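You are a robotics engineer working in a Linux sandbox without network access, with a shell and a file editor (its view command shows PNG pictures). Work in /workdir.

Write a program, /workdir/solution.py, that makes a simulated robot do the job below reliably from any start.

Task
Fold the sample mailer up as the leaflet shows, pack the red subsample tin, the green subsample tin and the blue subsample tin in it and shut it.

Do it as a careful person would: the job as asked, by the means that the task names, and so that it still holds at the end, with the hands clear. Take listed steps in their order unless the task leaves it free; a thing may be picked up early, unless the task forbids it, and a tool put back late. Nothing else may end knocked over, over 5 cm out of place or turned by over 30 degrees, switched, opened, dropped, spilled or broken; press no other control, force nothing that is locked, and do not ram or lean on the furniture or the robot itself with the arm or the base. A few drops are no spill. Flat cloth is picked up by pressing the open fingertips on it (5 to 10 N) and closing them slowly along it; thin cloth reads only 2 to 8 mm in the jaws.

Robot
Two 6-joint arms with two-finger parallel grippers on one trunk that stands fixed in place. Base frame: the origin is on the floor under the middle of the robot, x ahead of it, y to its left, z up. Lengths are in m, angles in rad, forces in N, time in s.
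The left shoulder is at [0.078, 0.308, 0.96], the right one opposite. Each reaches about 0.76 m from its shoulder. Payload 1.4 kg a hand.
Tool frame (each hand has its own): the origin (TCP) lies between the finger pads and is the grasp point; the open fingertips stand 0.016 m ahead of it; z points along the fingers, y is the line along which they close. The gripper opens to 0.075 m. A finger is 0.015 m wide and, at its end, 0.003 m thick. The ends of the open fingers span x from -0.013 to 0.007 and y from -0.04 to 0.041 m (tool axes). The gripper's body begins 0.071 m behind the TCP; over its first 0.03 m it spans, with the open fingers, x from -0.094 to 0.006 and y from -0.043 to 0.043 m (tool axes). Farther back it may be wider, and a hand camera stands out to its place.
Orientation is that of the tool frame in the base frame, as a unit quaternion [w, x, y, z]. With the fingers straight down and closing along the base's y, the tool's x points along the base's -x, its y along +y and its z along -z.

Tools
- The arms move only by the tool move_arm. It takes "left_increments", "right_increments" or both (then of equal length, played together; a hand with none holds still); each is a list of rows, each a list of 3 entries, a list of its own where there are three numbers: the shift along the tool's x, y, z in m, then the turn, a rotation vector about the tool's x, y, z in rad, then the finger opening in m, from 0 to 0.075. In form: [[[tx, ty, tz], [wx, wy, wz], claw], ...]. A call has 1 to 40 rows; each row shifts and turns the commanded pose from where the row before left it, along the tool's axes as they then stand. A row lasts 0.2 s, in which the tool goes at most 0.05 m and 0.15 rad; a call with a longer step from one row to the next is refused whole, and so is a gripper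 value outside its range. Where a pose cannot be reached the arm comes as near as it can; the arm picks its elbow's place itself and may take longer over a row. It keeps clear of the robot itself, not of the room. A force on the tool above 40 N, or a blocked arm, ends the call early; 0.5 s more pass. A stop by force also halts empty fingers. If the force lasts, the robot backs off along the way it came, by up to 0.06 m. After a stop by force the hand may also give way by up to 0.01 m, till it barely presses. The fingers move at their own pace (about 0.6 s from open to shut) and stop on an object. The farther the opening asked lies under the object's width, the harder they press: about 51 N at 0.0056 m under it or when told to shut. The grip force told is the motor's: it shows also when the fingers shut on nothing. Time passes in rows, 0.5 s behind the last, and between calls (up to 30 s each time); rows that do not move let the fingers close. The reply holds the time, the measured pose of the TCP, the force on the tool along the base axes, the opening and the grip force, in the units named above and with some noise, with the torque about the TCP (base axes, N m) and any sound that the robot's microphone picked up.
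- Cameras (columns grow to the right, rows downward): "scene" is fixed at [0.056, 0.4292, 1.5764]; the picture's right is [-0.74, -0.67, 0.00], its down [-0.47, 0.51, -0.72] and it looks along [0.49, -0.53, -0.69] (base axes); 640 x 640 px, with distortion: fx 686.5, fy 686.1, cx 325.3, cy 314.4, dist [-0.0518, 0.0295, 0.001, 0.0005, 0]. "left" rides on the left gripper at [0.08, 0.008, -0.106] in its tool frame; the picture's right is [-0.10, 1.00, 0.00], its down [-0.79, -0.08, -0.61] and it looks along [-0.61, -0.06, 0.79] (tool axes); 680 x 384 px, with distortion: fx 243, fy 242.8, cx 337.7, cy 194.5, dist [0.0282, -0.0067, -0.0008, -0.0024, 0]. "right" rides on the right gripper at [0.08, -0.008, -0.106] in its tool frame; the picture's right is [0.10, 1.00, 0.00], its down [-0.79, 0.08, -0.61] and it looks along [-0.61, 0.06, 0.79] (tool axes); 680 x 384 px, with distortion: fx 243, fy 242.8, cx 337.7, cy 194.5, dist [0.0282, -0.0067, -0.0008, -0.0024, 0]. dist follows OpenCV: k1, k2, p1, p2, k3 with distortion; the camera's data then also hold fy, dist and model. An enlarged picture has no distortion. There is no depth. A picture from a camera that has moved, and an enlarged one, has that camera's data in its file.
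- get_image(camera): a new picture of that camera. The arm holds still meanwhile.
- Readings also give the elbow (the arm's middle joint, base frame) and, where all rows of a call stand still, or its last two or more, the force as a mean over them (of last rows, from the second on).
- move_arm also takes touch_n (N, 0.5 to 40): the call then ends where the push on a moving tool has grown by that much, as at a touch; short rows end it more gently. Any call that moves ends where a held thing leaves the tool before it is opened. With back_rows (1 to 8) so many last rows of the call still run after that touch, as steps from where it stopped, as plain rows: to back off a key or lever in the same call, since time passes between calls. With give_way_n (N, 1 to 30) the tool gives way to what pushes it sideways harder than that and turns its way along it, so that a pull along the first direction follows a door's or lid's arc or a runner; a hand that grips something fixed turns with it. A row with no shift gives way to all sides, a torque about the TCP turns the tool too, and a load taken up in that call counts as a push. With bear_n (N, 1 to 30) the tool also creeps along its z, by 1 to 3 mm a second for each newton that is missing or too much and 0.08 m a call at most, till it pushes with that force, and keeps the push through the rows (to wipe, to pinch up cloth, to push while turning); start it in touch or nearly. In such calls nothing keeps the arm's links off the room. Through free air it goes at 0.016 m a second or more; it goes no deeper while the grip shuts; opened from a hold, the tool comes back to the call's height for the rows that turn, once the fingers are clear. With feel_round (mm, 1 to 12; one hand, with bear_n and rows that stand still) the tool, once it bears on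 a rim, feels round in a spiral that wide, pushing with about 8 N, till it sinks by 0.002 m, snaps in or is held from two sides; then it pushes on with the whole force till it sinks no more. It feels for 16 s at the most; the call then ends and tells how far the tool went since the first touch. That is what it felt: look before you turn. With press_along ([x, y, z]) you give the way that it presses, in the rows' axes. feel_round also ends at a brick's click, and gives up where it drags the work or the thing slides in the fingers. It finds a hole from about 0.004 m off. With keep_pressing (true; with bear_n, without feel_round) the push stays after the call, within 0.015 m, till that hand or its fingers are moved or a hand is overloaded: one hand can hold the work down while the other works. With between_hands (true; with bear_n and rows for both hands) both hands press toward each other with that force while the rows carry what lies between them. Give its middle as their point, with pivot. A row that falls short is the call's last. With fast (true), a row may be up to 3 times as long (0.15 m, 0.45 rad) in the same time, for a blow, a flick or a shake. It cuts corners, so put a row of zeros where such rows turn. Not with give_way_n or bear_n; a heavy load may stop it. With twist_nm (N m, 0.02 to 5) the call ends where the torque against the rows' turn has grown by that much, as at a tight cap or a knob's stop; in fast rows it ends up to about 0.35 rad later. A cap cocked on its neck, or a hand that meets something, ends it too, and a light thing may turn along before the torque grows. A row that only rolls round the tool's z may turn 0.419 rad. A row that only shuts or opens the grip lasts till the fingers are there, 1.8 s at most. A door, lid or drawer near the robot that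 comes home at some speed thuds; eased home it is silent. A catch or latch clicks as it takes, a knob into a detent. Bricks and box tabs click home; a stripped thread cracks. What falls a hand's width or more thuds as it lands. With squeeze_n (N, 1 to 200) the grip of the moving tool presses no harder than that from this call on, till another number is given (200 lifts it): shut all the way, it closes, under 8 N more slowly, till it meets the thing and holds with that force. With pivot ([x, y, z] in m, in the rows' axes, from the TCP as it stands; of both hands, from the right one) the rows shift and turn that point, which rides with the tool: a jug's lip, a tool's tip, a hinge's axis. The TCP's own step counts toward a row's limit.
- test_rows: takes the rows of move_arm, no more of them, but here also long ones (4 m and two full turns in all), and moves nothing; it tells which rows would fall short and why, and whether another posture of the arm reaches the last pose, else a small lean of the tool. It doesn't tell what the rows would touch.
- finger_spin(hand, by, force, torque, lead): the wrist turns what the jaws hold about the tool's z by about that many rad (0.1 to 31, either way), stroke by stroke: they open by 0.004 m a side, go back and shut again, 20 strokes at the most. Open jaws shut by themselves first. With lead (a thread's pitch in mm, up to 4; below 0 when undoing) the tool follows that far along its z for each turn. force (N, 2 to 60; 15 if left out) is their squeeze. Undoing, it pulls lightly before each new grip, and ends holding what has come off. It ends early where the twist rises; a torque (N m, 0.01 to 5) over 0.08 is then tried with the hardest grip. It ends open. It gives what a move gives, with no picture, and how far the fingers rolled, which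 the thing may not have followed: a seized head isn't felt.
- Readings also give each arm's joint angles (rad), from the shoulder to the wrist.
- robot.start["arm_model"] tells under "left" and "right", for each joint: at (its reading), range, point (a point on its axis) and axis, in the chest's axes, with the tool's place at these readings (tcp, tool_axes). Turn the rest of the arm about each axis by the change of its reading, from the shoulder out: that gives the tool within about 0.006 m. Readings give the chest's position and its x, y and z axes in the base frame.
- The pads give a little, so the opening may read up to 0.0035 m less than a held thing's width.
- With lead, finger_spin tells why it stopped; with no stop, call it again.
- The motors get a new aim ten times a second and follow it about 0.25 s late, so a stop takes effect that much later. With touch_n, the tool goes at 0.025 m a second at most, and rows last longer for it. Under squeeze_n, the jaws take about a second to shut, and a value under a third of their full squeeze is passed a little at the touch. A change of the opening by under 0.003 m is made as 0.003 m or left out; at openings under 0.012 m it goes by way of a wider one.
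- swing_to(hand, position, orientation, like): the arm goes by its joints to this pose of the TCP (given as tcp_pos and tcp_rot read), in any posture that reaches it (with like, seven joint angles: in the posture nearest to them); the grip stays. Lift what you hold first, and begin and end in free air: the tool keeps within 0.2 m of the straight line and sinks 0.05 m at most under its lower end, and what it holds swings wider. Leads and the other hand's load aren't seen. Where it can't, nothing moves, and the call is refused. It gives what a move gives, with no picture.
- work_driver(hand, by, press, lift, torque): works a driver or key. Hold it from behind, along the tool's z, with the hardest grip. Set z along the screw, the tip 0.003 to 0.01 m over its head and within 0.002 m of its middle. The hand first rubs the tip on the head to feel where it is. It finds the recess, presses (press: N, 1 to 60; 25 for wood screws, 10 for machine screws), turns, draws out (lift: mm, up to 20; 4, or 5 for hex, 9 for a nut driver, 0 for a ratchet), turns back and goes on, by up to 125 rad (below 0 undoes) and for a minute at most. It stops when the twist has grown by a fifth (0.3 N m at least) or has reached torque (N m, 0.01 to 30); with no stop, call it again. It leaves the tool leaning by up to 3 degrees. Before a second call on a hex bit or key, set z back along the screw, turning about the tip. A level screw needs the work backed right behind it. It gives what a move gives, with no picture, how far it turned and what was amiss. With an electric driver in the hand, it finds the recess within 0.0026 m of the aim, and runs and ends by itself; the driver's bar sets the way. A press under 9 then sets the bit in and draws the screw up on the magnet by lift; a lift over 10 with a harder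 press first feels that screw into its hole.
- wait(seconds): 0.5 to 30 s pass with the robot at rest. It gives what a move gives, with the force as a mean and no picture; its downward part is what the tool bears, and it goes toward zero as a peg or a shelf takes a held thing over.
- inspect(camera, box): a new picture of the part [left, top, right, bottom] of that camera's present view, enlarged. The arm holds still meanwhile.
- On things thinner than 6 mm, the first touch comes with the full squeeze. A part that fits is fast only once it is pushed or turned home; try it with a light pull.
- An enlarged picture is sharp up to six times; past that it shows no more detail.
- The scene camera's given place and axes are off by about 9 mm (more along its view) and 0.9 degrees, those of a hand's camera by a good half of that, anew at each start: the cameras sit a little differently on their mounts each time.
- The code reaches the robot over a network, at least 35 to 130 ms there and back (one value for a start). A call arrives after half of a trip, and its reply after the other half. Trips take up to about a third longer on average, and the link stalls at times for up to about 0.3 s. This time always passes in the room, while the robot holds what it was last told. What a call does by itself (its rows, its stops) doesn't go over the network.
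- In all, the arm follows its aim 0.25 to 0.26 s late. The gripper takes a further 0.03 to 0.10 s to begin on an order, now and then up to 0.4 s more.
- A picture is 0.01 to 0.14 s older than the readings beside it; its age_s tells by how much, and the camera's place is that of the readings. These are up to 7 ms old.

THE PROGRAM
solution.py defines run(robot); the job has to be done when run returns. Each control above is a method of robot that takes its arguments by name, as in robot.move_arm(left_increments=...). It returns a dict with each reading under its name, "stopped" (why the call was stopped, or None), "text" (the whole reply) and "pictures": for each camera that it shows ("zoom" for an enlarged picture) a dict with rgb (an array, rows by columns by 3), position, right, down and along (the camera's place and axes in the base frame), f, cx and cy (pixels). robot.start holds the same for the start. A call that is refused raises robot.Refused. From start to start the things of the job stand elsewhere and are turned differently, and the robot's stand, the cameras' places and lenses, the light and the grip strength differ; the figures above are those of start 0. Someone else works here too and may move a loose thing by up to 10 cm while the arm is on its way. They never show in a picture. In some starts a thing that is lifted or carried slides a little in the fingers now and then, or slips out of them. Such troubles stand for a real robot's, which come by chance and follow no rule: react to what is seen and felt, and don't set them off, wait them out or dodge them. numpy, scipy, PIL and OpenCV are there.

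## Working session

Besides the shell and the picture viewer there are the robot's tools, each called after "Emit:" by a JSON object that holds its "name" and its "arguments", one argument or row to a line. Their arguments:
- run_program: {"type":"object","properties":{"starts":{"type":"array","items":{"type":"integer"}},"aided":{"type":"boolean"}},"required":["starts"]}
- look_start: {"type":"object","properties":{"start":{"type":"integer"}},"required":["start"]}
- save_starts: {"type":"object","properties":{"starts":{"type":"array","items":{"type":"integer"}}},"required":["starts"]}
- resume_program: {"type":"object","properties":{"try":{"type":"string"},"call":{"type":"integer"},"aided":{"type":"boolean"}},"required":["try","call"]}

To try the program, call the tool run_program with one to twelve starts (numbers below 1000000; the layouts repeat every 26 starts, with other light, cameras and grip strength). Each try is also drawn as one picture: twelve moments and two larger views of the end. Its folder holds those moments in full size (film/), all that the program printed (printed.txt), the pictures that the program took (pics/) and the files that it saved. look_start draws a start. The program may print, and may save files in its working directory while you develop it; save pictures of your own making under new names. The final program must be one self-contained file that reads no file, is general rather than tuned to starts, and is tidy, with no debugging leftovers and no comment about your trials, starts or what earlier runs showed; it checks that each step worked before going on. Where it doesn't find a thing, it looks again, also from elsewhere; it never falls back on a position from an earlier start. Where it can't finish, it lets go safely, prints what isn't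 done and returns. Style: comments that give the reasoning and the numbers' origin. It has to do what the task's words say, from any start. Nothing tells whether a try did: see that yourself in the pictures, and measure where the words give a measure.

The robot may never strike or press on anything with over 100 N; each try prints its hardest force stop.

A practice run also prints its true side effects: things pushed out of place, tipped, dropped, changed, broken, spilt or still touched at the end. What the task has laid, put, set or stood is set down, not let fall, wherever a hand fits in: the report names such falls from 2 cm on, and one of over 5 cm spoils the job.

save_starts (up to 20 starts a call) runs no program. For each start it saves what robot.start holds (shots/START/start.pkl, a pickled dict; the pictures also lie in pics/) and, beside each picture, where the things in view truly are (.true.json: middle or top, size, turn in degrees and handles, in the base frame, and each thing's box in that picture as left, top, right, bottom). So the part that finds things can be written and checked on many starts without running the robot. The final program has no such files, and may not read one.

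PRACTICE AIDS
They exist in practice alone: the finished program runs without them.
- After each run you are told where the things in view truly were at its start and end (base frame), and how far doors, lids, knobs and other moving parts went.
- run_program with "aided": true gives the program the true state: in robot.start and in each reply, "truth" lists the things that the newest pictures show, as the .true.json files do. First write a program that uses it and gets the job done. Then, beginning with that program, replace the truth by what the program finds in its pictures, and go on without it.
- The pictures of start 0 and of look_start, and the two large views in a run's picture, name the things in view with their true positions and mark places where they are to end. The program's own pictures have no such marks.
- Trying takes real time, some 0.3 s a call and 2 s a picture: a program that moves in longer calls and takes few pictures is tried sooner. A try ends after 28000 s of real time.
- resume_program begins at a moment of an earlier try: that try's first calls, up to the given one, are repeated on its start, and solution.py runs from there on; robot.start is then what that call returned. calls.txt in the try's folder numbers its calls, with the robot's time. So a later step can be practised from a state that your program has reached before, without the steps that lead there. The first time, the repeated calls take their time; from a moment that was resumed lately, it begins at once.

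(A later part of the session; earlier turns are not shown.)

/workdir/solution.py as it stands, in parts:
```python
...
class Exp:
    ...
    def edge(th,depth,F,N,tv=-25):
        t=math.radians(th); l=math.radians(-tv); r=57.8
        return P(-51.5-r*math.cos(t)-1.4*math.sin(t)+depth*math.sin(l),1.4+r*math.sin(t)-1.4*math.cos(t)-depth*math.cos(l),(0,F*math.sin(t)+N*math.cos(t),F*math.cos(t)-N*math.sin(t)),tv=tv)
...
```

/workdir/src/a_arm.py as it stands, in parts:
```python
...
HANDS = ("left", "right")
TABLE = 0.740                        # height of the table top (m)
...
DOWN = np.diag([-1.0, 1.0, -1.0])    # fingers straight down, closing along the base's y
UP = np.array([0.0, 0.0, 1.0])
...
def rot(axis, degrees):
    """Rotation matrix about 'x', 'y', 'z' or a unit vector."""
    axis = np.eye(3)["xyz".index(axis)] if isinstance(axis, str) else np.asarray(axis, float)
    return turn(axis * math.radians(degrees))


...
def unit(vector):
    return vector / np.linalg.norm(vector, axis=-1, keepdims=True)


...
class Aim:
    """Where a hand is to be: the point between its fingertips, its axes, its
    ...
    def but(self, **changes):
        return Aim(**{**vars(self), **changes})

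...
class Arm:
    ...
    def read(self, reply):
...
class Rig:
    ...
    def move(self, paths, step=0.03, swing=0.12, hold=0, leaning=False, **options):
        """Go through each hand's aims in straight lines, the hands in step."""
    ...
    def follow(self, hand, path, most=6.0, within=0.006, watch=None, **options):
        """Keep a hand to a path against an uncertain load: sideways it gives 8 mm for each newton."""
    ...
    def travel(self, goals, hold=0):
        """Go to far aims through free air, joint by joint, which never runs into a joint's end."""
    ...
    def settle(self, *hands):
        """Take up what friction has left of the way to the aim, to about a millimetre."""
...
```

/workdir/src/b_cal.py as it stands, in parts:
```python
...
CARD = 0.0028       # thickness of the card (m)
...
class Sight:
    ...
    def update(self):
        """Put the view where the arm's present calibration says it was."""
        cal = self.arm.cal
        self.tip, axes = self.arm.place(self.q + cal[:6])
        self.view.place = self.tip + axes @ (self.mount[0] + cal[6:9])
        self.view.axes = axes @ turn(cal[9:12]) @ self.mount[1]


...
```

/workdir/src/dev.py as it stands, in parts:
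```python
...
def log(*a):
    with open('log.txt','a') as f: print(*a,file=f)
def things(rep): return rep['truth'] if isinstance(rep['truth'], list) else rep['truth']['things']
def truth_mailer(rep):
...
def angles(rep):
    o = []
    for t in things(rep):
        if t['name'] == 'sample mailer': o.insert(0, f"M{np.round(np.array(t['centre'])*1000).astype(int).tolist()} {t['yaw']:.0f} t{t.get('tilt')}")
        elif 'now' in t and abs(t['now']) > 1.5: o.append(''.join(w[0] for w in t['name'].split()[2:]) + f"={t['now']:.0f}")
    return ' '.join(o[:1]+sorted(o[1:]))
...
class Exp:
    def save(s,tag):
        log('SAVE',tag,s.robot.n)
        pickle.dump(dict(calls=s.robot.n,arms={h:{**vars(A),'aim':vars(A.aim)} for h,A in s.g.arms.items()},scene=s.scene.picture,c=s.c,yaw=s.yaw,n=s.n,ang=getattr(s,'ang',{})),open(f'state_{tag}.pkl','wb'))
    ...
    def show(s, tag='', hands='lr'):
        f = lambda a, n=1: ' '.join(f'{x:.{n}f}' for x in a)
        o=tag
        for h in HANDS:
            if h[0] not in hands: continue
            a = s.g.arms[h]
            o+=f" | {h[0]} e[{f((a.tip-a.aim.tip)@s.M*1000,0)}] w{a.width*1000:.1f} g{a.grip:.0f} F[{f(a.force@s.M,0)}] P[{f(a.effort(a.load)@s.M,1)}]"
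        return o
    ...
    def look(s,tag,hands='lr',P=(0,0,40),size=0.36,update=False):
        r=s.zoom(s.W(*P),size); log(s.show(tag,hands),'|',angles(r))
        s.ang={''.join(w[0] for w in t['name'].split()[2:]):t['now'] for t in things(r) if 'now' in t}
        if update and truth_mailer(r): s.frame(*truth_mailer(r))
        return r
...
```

```bash
cd /workdir && cat > src/c_mailer.py <<'E'


# ---------------------------------------------------------------- the mailer

def mirrored(half):
    return half + [(-u, v) for u, v in reversed(half)]


EAR = [(90, 54.5), (132.5, 54.5), (136.7, 58.5), (136.7, 91.5), (112.5, 105.7), (90, 107.3)]

# The blank as measured flat (mm): u runs along the front wall, v toward the lid.
# Each panel: its parent, the way it extends from its crease, the crease's place that way, its outline.
PANELS = {
    "base": (None, (0, 0), 0, mirrored([(93.2, -51.5), (93.2, 51.5)])),
    "front": ("base", (0, -1), 51.5, mirrored([(90, -109.3), (90, -51.5)])),
    "back": ("base", (0, 1), 51.5, mirrored([(90, 51.5), (90, 109.4)])),
    "lid": ("back", (0, 1), 109.4, mirrored([(81.7, 109.4), (81.7, 209.2)])),
    "tuck": ("lid", (0, 1), 209.2, mirrored([(76.7, 209.2), (76.7, 238), (73.8, 249), (65.7, 257), (55, 260)])),
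}
for _hand, _side in (("right", 1), ("left", -1)):
    for _name, _parent, _crease, _outline in (
            ("front ear", "front", 90, [(u, -v) for u, v in reversed(EAR)]),
            ("back ear", "back", 90, EAR),
            ("outer", "base", 93.2, [(93.2, -51.5), (101, -52.7), (151.3, -52.7), (151.3, 52.7), (101, 52.7), (93.2, 51.5)]),
            ("top", f"{_hand} outer", 151.3, [(151.3, -48.5), (158, -48.3), (158, 48.3), (151.3, 48.5)]),
            ("inner", f"{_hand} top", 158, [(158, -48.3), (213.7, -46), (213.7, 46), (158, 48.3)]),
            ("wing", "lid", 81.7, [(81.7, 111.5), (92, 114), (106.4, 123.6), (115.4, 132.1), (130.2, 154.2),
                                   (130.2, 185.7), (81.7, 202)])):
        PANELS[f"{_hand} {_name}"] = (_parent, (_side, 0), _crease, [(_side * u, v) for u, v in _outline[::_side]])


def within(outline, points, margin=0.0):
    """Which points (mm) lie in a convex, anticlockwise outline, at least margin from its edge."""
    corners = np.array(outline, float)
    along = unit(np.roll(corners, -1, 0) - corners)
    offset = points[..., None, :2] - corners
    return (along[:, 0] * offset[..., 1] - along[:, 1] * offset[..., 0]).min(-1) > margin


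class Mailer:
    """The mailer's pose on the table and the angle of each crease (degrees, 0 is flat)."""

    def __init__(self, centre, yaw, angles=()):
        self.centre, self.yaw = np.array(centre, float), yaw
        self.angles = {**dict.fromkeys(PANELS, 0.0), **dict(angles)}
        self.axes = rot("z", yaw)
        self.frames = {}

    def folded(self, angles):
        return Mailer(self.centre, self.yaw, {**self.angles, **angles})

    def at(self, u, v, z):
        """A point given in mm from the middle of the base, z from the table."""
        return self.centre + self.axes @ [u, v, z] / 1000

    def frame(self, name):
        """Axes and origin that take a panel's flat coordinates to where it now is."""
        if name not in self.frames:
            parent, way, crease, _ = PANELS[name]
            if parent is None:
                self.frames[name] = self.axes, self.centre + UP * CARD / 2
            else:
                axes, origin = self.frame(parent)
                way = np.array([*way, 0.0])
                fold = rot(np.cross(way, UP), self.angles[name])
                self.frames[name] = axes @ fold, origin + axes @ (way - fold @ way) * crease / 1000
        return self.frames[name]

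    def on(self, name, u, v, z=0.0):
        """A point of a panel; z (mm) counts from the card's middle toward the box's inside."""
        axes, origin = self.frame(name)
        return origin + axes @ [u, v, z] / 1000

    def flat(self, name, points):
        """Points in a panel's flat coordinates (mm)."""
        axes, origin = self.frame(name)
        return (points - origin) @ axes * 1000

    def hand(self, spin=0, lean_u=0, lean_v=0):
        """Tool axes. Unspun, the camera is toward the front wall and the jaws close along u;
        spun by 90 it is toward +u. The hand's body then leans toward +u and toward +v."""
        return self.axes @ rot("x", -lean_v) @ rot("y", lean_u) @ rot("z", spin + 90) @ DOWN


def finger_edges(opening=0.0, length=50):
    """Points on the outer edges of both fingers, from the point between the tips, in tool axes (m)."""
    back = np.arange(0, length + 1, 1.0)
    thick = np.interp(back, (0, 20, 40, 55), (2.5, 7, 12.5, 22)) + opening * 500
    wide = np.interp(back, (0, 40, 60), (-6, -40, -94))
    return np.concatenate([np.c_[x + 0 * back, side * thick, -back] for x in (6, wide) for side in (1, -1)]) / 1000


def touching(mailer, name, u, v, axes, force=0.0, drag=(0, 0), also=()):
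    """The aim at which shut fingers, their tip behind (u, v), just bear on a panel's outer face."""
    frame = mailer.frame(name)[0]
    tip = mailer.on(name, u, v)
    points = mailer.flat(name, tip + finger_edges() @ axes.T)
    over = np.any([within(PANELS[panel][3], points) for panel in (name, *also)], 0)
    return Aim(tip - frame[:, 2] * (points[over, 2].max() / 1000 + CARD / 2), axes, 0.0, frame @ [*drag, force])
E
cat > mk.sh <<'E'
cat src/a_arm.py src/b_cal.py src/c_mailer.py src/dev.py e.py > solution.py
E
cat >> src/dev.py <<'E'
SHORT={'fw':'front','bw':'back','l':'lid','tf':'tuck'}
for _h in HANDS: SHORT.update({_h[0]+k:_h+' '+v for k,v in dict(fe='front ear',be='back ear',ow='outer',wt='top',iw='inner',lw='wing').items()})
def hand_cloud(aim):
    w=aim.opening*500; P={}
    def box(x0,x1,y0,y1,b0,b1,d=5):
        g=np.array(np.meshgrid(*[np.linspace(a,b,max(2,int(abs(b-a)/d)+1)) for a,b in ((x0,x1),(y0,y1),(b0,b1))])).reshape(3,-1).T
        return g[np.isin(g[:,0],(x0,x1))|np.isin(g[:,1],(y0,y1))|np.isin(g[:,2],(b0,b1))]
    def fin(bs): return np.concatenate([box(np.interp(b,(0,40,60),(-6,-40,-94)),6,s*w,s*(w+np.interp(b,(0,20,40,55),(2.5,7,12.5,22))),b,b,4) for b in bs for s in (1,-1)])
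    P['tip']=fin(range(0,28,3)); P['fing']=fin(range(30,56,3))
    P['body']=np.r_[box(-94,6,-43,43,60,100),box(-94,6,-w-27,w+27,55,70)]
    t=np.linspace(0,6.28,30); P['wrist']=np.concatenate([np.c_[-44+33*np.cos(t),33*np.sin(t),b+0*t] for b in range(100,230,6)])
    P['cam']=np.r_[box(-10,80,-12,12,132,140),box(72,104,-20,20,118,150)]
    return {k:aim.tip+(p*[1,1,-1])@aim.axes.T/1000 for k,p in P.items()}
def clearance(m,L=None,R=None,lim=6):
    from scipy.spatial import cKDTree
    o=[]; C={h:hand_cloud(a) for h,a in (('L',L),('R',R)) if a is not None}
    for h,c in C.items():
        for part,p in c.items():
            z=(p[:,2].min()-TABLE)*1000
            if z<lim and part!='tip': o.append(f'{h}.{part}/table {z:.0f}')
            for name in PANELS:
                f=m.flat(name,p); cs=np.array(PANELS[name][3],float); al=unit(np.roll(cs,-1,0)-cs); off=f[:,None,:2]-cs
                d=np.maximum(0,-(al[:,0]*off[...,1]-al[:,1]*off[...,0]).min(1)); dist=np.hypot(d,np.maximum(0,abs(f[:,2])-1.4))
                if dist.min()<(lim if part!='tip' else 1):
                    near=d<1; pen=min(f[near,2].max(),-f[near,2].min()) if near.any() else -1
                    o.append(f'{h}.{part}/{name} '+(f'{dist.min():.0f}' if pen<0 else f'X{pen:.0f}'))
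    if len(C)==2:
        T=cKDTree(np.concatenate(list(C['L'].values())))
        d=min((T.query(p)[0].min()*1000,k) for k,p in C['R'].items())
        if d[0]<25: o.append(f'LR {d[1]} {d[0]:.0f}')
    return ', '.join(o)
def model(s,**ang): return Mailer(s.c,s.yaw,{SHORT[k]:v for k,v in {**getattr(s,'ang',{}),**ang}.items()})
Exp.model=model
MOCK=os.getcwd().startswith('/tmp/mock')
def chk(tag,m,L=None,R=None):
    if MOCK: print('  ',tag,clearance(m,L,R))
E
python3 - <<'E'
s=open('/workdir/src/dev.py').read()
s=s.replace("s.ang={''.join(w[0] for w in t['name'].split()[2:]):t['now'] for t in things(r) if 'now' in t}","s.ang={**getattr(s,'ang',{}),**({} if MOCK else {''.join(w[0] for w in t['name'].split()[2:]):t['now'] for t in things(r) if 'now' in t})}")
s=s.replace("if update and truth_mailer(r):","if update and not MOCK and truth_mailer(r):")
open('/workdir/src/dev.py','w').write(s)
E
cat > e.py <<'E'
def crack_front(x,start=-3):
    T=x.T; A=x.g.arms['right']
    def Q(tv,F=0,z=2.8,wc=None,w=62): return T(35,-43,z,90,0,tv,w,(0,0,-F),f=-1,wc=wc,low=True)
    x.travel(R=Q(start,0,50,w=75)); x.move(R=Q(start,0,12,w=75)); x.g.settle('right')
    x.move(R=[Q(start,w=75),Q(start,20,w=75)],step=0.005)
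    x.move(R=[Q(start,20,wc=0)],hold=5,squeeze_n=12); log(x.show('sq','r'))
    x.move(R=[Q(22,20,wc=0)],swing=0.05); x.look('crack','r')
    x.move(R=[Q(22,20,wc=75)],hold=3,squeeze_n=200); x.move(R=[Q(22,0,3,wc=75),Q(22,0,30,wc=75),Q(0,0,60,w=75)]); x.look('re','r',update=True)
def run(robot):
    x=Exp(robot); T=x.T; g=x.g
    crack_front(x,-18)
    if MOCK: x.ang={'fw':16}
    x.save('a')
    # crack the back crease by lifting the base
    m=x.model(); ax=m.hand(90,25,-25)
    H=lambda z,F=0:T(-50,82,z,-90,-30,0,36,(0,0,-F),low=True)
    def tilt(th):
        a=m.folded({'back':th}); R=rot(m.axes[:,0],-th); p=m.at(0,51.5,1.4)
        a.frames={'base':(R@m.axes,p+R@(m.at(0,0,1.4)-p))}; return a
    P=lambda th,F,r=50:touching(tilt(th),'front',50,-51.5-r,ax,F,(0,0.5*F))
    p0=T(50,-122,0,90,25,-25,low=True)
    x.travel(L=H(60),R=p0.but(tip=p0.tip+UP*0.05)); x.move(L=H(10),R=p0.but(tip=p0.tip+UP*0.008)); g.settle('left')
    x.move(L=[H(2.8),H(2.8,20)],R=p0,step=0.005)
    x.move(R=P(0,0),step=0.005); chk('0',tilt(0),H(2.8),P(0,0))
    g.follow('right',[P(t,1.5) for t in (4,10,18,28,38,48)],step=0.01); x.look('lift'); chk('48',tilt(48),H(2.8),P(48,0))
    x.move(R=[P(t,0) for t in (38,28,18,8,0)]+[p0.but(tip=p0.tip+UP*0.004),p0.but(tip=p0.tip+UP*0.06)],step=0.02); x.look('down')
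    x.move(L=[H(2.8),H(40)]); x.look('free',update=True)
    if MOCK: x.ang['bw']=18
    x.save('b')
    H=lambda z,F=0:T(-50,-28,z,-90,-25,-25,0,(0,0,-F),low=True)
    x.move(L=[H(50),H(10)]); x.move(L=[H(2.8),H(2.8,20)],step=0.005); x.look('held',update=True)
    m=x.model(); ax=m.hand(0,50,0)
    def W(th,F=1.3,u=112,r=112,ax=ax): return touching(m.folded({'back':th}),'right wing' if u>82 else 'lid' if r>58 else 'back',u,51.5+r,ax,F*112/r,also=('lid','right wing','back','right back ear'))
    th0=m.angles['back']; w0=W(th0,0); w0=w0.but(tip=np.r_[w0.tip[:2],max(w0.tip[2]-0.005,TABLE+0.006)]); out=w0.but(tip=w0.tip+m.axes[:,0]*0.03)
    x.travel(R=out.but(tip=out.tip+UP*0.08)); x.move(R=out); g.settle('right'); x.move(R=w0,step=0.01); x.look('under'); x.save('c')
    path=[(t,W(t)) for t in (30,45,60,75,90)]+[(100,W(100,u=100,r=100)),(110,W(110,u=75,r=75,ax=m.hand(30,45,0))),(120,W(120,u=55,r=50,ax=m.hand(70,35,5))),(128,W(128,u=45,r=48,ax=m.hand(90,25,10)))]
    for t,a in path:
        chk(t,m.folded({'back':t}),H(2.8),a); g.follow('right',[a],step=0.012)
        if t in (60,90,110,128): x.look(f'{t}')
    x.save('d')
    x.move(L=[H(2.8),H(8),T(-110,-110,50,-90,-30,-25),T(-200,-110,80,-90,-30,-10)]); x.look('gone')
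    for t in (136,143,150):
        g.follow('right',[W(t,1.3+(t-133)*0.2,u=45,r=48,ax=m.hand(90,25,10))],step=0.006,most=12,within=0.003); x.look(f'{t}')
    x.move(R=[W(t,0,u=45,r=48,ax=m.hand(90,25,20)) for t in (135,120,105)]+[T(60,110,60,90,35,20),T(200,110,80,90,35,0)],step=0.015); x.look('rest',update=True); x.save('e')
E
sh mk.sh; python3 mock.py 14
```

```text
   0 L.tip/back 0, R.tip/front 0, R.fing/front 1
   48 L.tip/back 0, R.tip/front 0
14 call 24 the right hand cannot reach [ 0.572 -0.189  0.826] [27]
```

```bash
cd /workdir && ls && wc -l src/*.py e.py mock.py && cat src/a_arm.py
```

```text
base.py
cal
cal1.py
cal2.py
cal3.py
e.py
hand.pkl
last.sh
lib.py
mk.sh
mock.py
mont.py
near.py
old
pics
runs
shots
solution.py
src
start0
v
  319 src/a_arm.py
  230 src/b_cal.py
   99 src/c_mailer.py
  135 src/dev.py
   44 e.py
   38 mock.py
  865 total
import math

import cv2
import numpy as np
from scipy.spatial.transform import Rotation

HANDS = ("left", "right")
TABLE = 0.740                        # height of the table top (m)
TIP = 0.016                          # the fingertips stand this far ahead of the TCP (m)
DOWN = np.diag([-1.0, 1.0, -1.0])    # fingers straight down, closing along the base's y
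UP = np.array([0.0, 0.0, 1.0])


class Trouble(Exception):
    """A step cannot be done, or did not work."""


class OutOfReach(Trouble):
    """A pose lies beyond the arm's joints. Nothing has moved."""


def turn(vector):
    """Rotation matrix of a rotation vector (rad)."""
    return cv2.Rodrigues(np.asarray(vector, float))[0]


def rot(axis, degrees):
    """Rotation matrix about 'x', 'y', 'z' or a unit vector."""
    axis = np.eye(3)["xyz".index(axis)] if isinstance(axis, str) else np.asarray(axis, float)
    return turn(axis * math.radians(degrees))


def rotvec(matrix):
    return Rotation.from_matrix(matrix).as_rotvec()


def skew(vector):
    """The matrix that takes the cross product with this vector from the left."""
    x, y, z = vector
    return np.array([[0, -z, y], [z, 0, -x], [-y, x, 0]])


def unit(vector):
    return vector / np.linalg.norm(vector, axis=-1, keepdims=True)


def wrap(degrees):
    return (degrees + 180) % 360 - 180


# ---------------------------------------------------------------- the arms

# Measured on this type of arm, per joint from the shoulder out.
PLAY = np.array([7.3, 24.0, 18.9, 21.0, 17.0, 16.0]) * 1e-3     # friction leaves a joint this far short (rad)
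SAG = np.array([-0.9, 4.4, 0.9, 2.5, -1.3, -2.2]) * 1e-3        # its steady offset from the command (rad)
GAIN = np.array([80.0, 80.0, 80.0, 10.0, 10.0, 10.0])           # motor stiffness (N m / rad)
FLEX = np.radians([0.06, 0.051, 0.073, 0.41, 0.44, 0.4])        # give behind the encoder (rad / N m)
BACKLASH = np.radians([-0.157, -0.112, -0.029, -0.038, -0.093, -0.046])

# What differs anew each time, with its spread: six joint zeros, the camera's
# shift and turn on its mount, and the shift and turn of the arm's foot.
CAL_SPREAD = np.r_[0.02, 0.02, 0.02, 0.07, 0.03, 0.04, [0.008] * 3, [0.008] * 3,
                   0.015, 0.006, 0.006, 0.006, 0.015, 0.002]


class Aim:
    """Where a hand is to be: the point between its fingertips, its axes, its
    opening, and the force that it is to put on what it touches."""

    def __init__(self, tip, axes, opening, push=(0, 0, 0)):
        self.tip, self.axes, self.opening = np.array(tip, float), axes, opening
        self.push = np.array(push, float)

    def but(self, **changes):
        return Aim(**{**vars(self), **changes})

    def toward(self, other, share):
        return Aim(self.tip + share * (other.tip - self.tip),
                   self.axes @ turn(share * rotvec(self.axes.T @ other.axes)),
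                   self.opening + share * (other.opening - self.opening),
                   self.push + share * (other.push - self.push))


class Arm:
    """One arm: its kinematics as read, and the corrections that give its true pose."""

    JOINTS = [0, 1, 3, 4, 5, 6]     # the third entry of the readings is a fixed dummy

    def __init__(self, start, hand):
        self.hand = hand
        self.side = 1 if hand == "right" else -1
        model = start["arm_model"][hand]
        chest, origin = np.array(start["chest axes"], float).T, np.array(start["chest position"])
        self.zero = np.array(model["at"])[self.JOINTS]
        self.low, self.high = np.array(model["range"])[self.JOINTS].T
        self.points = np.array(model["point"])[self.JOINTS] @ chest.T + origin
        self.joint_axes = unit(np.array(model["axis"])[self.JOINTS] @ chest.T)
        self.tcp0 = chest @ model["tcp"] + origin
        self.axes0 = Rotation.from_matrix(chest @ np.array(model["tool_axes"]).T).as_matrix()
        self.foot = self.points[0]
        self.cal = np.zeros(18)
        self.lead = np.zeros(6)     # side of its play on which each joint lies, -1 to 1
        self.load = np.zeros(6)     # joint torques that the intended push takes
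        self.extra = np.zeros(6)    # further torques, learnt from how far the hand lags
        self.read(start)
        self.rest_here(self.width)

    def chain(self, q):
        """TCP, tool axes, Jacobian and joint points of the ideal arm."""
        R, shift = np.eye(3), np.zeros(3)
        axes, points = np.empty((6, 3)), np.empty((6, 3))
        for i in range(6):
            axes[i], points[i] = R @ self.joint_axes[i], R @ self.points[i] + shift
            R = R @ turn(self.joint_axes[i] * (q[i] - self.zero[i]))
            shift = points[i] - R @ self.points[i]
        tcp = R @ self.tcp0 + shift
        return tcp, R @ self.axes0, np.vstack([np.cross(axes, tcp - points).T, axes.T]), points

    def solve(self, tcp, axes, q):
        """Joint angles of the ideal arm for a pose, starting from q, and the miss (m)."""
        q = np.array(q, float)
        for _ in range(30):
            at, now, jacobian, _ = self.chain(q)
            error = np.r_[tcp - at, 0.2 * rotvec(axes @ now.T)]
            if np.linalg.norm(error) < 1e-5:
                break
            jacobian[3:] *= 0.2
            step = np.linalg.solve(jacobian.T @ jacobian + 1e-5 * np.eye(6), jacobian.T @ error)
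            q = np.clip(q + step * min(1, 0.4 / np.abs(step).max()), self.low - 0.1, self.high + 0.1)
        return q, np.linalg.norm(error)

    def bend(self, q):
        """True minus read joint angles: zeros, backlash, and flex under weight and push."""
        tcp, axes, jacobian, points = self.chain(q)
        centres = np.array([points[1], points[1:3].mean(0), points[2:4].mean(0), points[4], points[5],
                            tcp + axes @ [-0.035, 0, -0.09]])
        mass = np.array([0, 1.2, 1.0, 0.4, 0.4, 0.7])       # rough link masses (kg)
        moment = np.cumsum((mass[:, None] * centres)[::-1], 0)[::-1] - np.cumsum(mass[::-1])[::-1, None] * points
        weight = (np.cross(moment, -9.81 * UP) * jacobian[3:].T).sum(1)
        return self.cal[:6] + BACKLASH * self.lead + FLEX * (weight - self.load)

    def place(self, q_true):
        """True fingertip point and tool axes for true joint angles."""
        tcp, axes, _, _ = self.chain(q_true)
        tilt = turn(self.cal[15:])
        return tilt @ (tcp + TIP * axes[:, 2] - self.foot) + self.foot + self.cal[12:15], tilt @ axes

    def posture(self, aim, q, margin=0.04):
        """Read joint angles that truly bring the hand to an aim."""
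        back = turn(-self.cal[15:])
        axes = back @ aim.axes
        tcp = back @ (aim.tip - self.foot - self.cal[12:15]) + self.foot - TIP * axes[:, 2]
        q, miss = self.solve(tcp, axes, q + self.cal[:6])
        q -= self.bend(q)
        # Near a straight elbow the motors read their own friction as a force stop.
        if miss > 0.001 or q[2] < 0.45 or (q < self.low + margin).any() or (q > self.high - margin).any():
            raise OutOfReach(f"the {self.hand} hand cannot reach {np.round(aim.tip, 3)}")
        return q

    def reaches(self, aims, margin=0.06):
        q = self.q
        try:
            for aim in aims:
                q = self.posture(aim, q, margin)
        except OutOfReach:
            return False
        return True

    def read(self, reply):
        w, x, y, z = reply[self.hand + "_tcp_rot"]
        self.read_pose = np.array(reply[self.hand + "_tcp_pos"]), Rotation.from_quat([x, y, z, w]).as_matrix()
        self.q_read = self.solve(*self.read_pose, np.array(reply[self.hand + "_joint angles"])[self.JOINTS])[0]
        self.width = reply[self.hand + "_gripper_width"]
        self.grip = reply[self.hand + "_gripper_force"]
        self.force = np.array(reply[self.hand + "_ft_force"])
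        self.tip, self.axes = self.place(self.q_read + self.bend(self.q_read))

    def rest_here(self, opening):
        """Take the present pose as command and aim, as the robot does after a stop."""
        self.command, self.q = self.read_pose, self.q_read.copy()
        self.aim = Aim(self.tip, self.axes, opening)

    def command_for(self, aim):
        """The pose to command so that the soft joints come to rest at the aim.

        Each joint is led by its play in the direction in which it moves, and
        by the deflection that the wanted push takes.
        """
        q = self.posture(aim, self.q)
        _, axes, jacobian, points = self.chain(q)
        self.lead = np.clip(self.lead + (q - self.q) * 8 / PLAY, -1, 1)
        self.load = jacobian.T @ np.r_[aim.push, np.cross(TIP * axes[:, 2], aim.push)] + self.extra
        self.q, self.aim = q, aim
        self.play = PLAY.copy()     # the shoulder's friction grows with the reach
        self.play[1] += 0.058 * (np.linalg.norm((points[5] - points[1])[:2]) - 0.35)
        return self.chain(q + self.lead * self.play - SAG + self.load / GAIN)[:2]

    def effort(self, torques):
        """The force at the fingertips that joint torques stand for (N)."""
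        return np.linalg.lstsq(self.chain(self.q)[2].T, torques, rcond=1e-3)[0][:3]

    def learn(self, most):
        """Lean on harder by what the hand lags, up to a force of most newtons."""
        self.extra = self.extra + 0.8 * GAIN * (self.q - self.q_read)
        self.extra *= min(1, most / max(np.linalg.norm(self.effort(self.extra)), 1e-6))

    def nudge(self):
        """A command that takes the joints that stuck short of the aim the rest of the way."""
        error = self.q - self.q_read
        way = np.sign(error)
        centre = self.q - SAG + self.load / GAIN
        now = self.solve(*self.command, self.q)[0]
        held = way * (now - centre + error)
        new = np.where(np.abs(error) > np.r_[1, 1, 1, 3, 3, 5] * 1e-3,
                       centre + way * np.maximum(0.9 * self.play, held), now)
        self.lead = np.clip((new - centre) / self.play, -1, 1)
        return self.chain(new)[:2]


class Rig:
    """Moves both arms through aims given in true coordinates."""

    def __init__(self, robot):
        self.robot = robot
        self.arms = {hand: Arm(robot.start, hand) for hand in HANDS}

    def send(self, poses, **options):
        """Play commanded poses (per hand a list of TCP, axes, opening). Returns why it stopped, or None."""
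        rows, ends = {hand: [] for hand in poses}, {hand: [] for hand in poses}
        now = {hand: self.arms[hand].command for hand in poses}
        for step in zip(*poses.values()):
            step = dict(zip(poses, step))
            spin = {hand: rotvec(now[hand][1].T @ step[hand][1]) for hand in poses}
            parts = max(math.ceil(max(np.linalg.norm(step[hand][0] - now[hand][0]) / 0.049,
                                      np.linalg.norm(spin[hand]) / 0.148, 1)) for hand in poses)
            for hand, (tcp, _, opening) in step.items():
                shift = (tcp - now[hand][0]) / parts
                for _ in range(parts):
                    at, axes = now[hand]
                    rows[hand].append([(axes.T @ shift).tolist(), (spin[hand] / parts).tolist(),
                                       float(np.clip(opening, 0, 0.075))])
                    now[hand] = at + shift, axes @ turn(spin[hand] / parts)
                    ends[hand].append(now[hand])
        for first in range(0, len(next(iter(rows.values()))), 40):
            reply = self.robot.move_arm(**{hand + "_increments": rows[hand][first:first + 40] for hand in rows},
                                        **options)
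            for hand in rows:
                self.arms[hand].command = ends[hand][first:first + 40][-1]
            for arm in self.arms.values():
                arm.read(reply)
            for key in reply:
                if "out of reach" in key:
                    raise Trouble(key + str(reply[key]))
            if reply["stopped"]:
                log("STOPPED", reply["stopped"])
                for hand in rows:
                    self.arms[hand].rest_here(self.arms[hand].aim.opening)
                return reply["stopped"]
        return None

    def move(self, paths, step=0.03, swing=0.12, hold=0, leaning=False, **options):
        """Go through each hand's aims in straight lines, the hands in step."""
        paths = {hand: path if isinstance(path, list) else [path] for hand, path in paths.items()}
        before = {hand: dict(vars(self.arms[hand])) for hand in paths}
        poses = {hand: [] for hand in paths}
        try:
            for i in range(max(map(len, paths.values()))):
                legs = {hand: (self.arms[hand].aim, path[min(i, len(path) - 1)]) for hand, path in paths.items()}
                count = max(math.ceil(max(np.linalg.norm(b.tip - a.tip) / step,
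                                          np.linalg.norm(rotvec(a.axes.T @ b.axes)) / swing,
                                          np.linalg.norm(b.push - a.push) / 2.5, 1) - 1e-6) for a, b in legs.values())
                for hand, (a, b) in legs.items():
                    for k in range(1, count + 1):
                        aim = a.toward(b, k / count)
                        if not leaning:
                            self.arms[hand].extra = before[hand]["extra"] * (1 - k / count) * (i == 0)
                        poses[hand].append(self.arms[hand].command_for(aim) + (aim.opening,))
        except OutOfReach:
            for hand in paths:
                vars(self.arms[hand]).update(before[hand])
            raise
        return self.send({hand: path + path[-1:] * hold for hand, path in poses.items()}, **options)

    def follow(self, hand, path, most=6.0, within=0.006, watch=None, **options):
        """Keep a hand to a path against an uncertain load: sideways it gives 8 mm for each newton."""
        arm = self.arms[hand]
        for aim in path:
            for _ in range(3):
                stop = self.move({hand: aim}, leaning=True, **options)
                if stop:
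                    return stop
                miss = np.linalg.norm(arm.tip - aim.tip)
                arm.learn(most)
                if miss < within:
                    break
            if watch:
                watch(aim)
        return None

    def travel(self, goals, hold=0):
        """Go to far aims through free air, joint by joint, which never runs into a joint's end."""
        paths = {}
        ends = {hand: self.arms[hand].posture(goal, self.arms[hand].q) for hand, goal in goals.items()}
        count = max(math.ceil(np.abs((ends[hand] - self.arms[hand].q) / [0.1, 0.1, 0.12, 0.13, 0.12, 0.12]).max())
                    for hand in goals)
        for hand, goal in goals.items():
            arm = self.arms[hand]
            between = [arm.q + (ends[hand] - arm.q) * k / count for k in range(1, count)]
            paths[hand] = [Aim(*arm.place(q + arm.bend(q)), goal.opening) for q in between] + [goal]
        return self.move(paths, step=0.1, swing=0.3, hold=hold)

    def settle(self, *hands):
        """Take up what friction has left of the way to the aim, to about a millimetre."""
        for _ in range(2):
            arms = [self.arms[hand] for hand in hands]
            poses = {arm.hand: [arm.nudge() + (arm.aim.opening,)] for arm in arms
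                     if np.linalg.norm(arm.tip - arm.aim.tip) > 0.001}
            if poses:
                self.send(poses)
```

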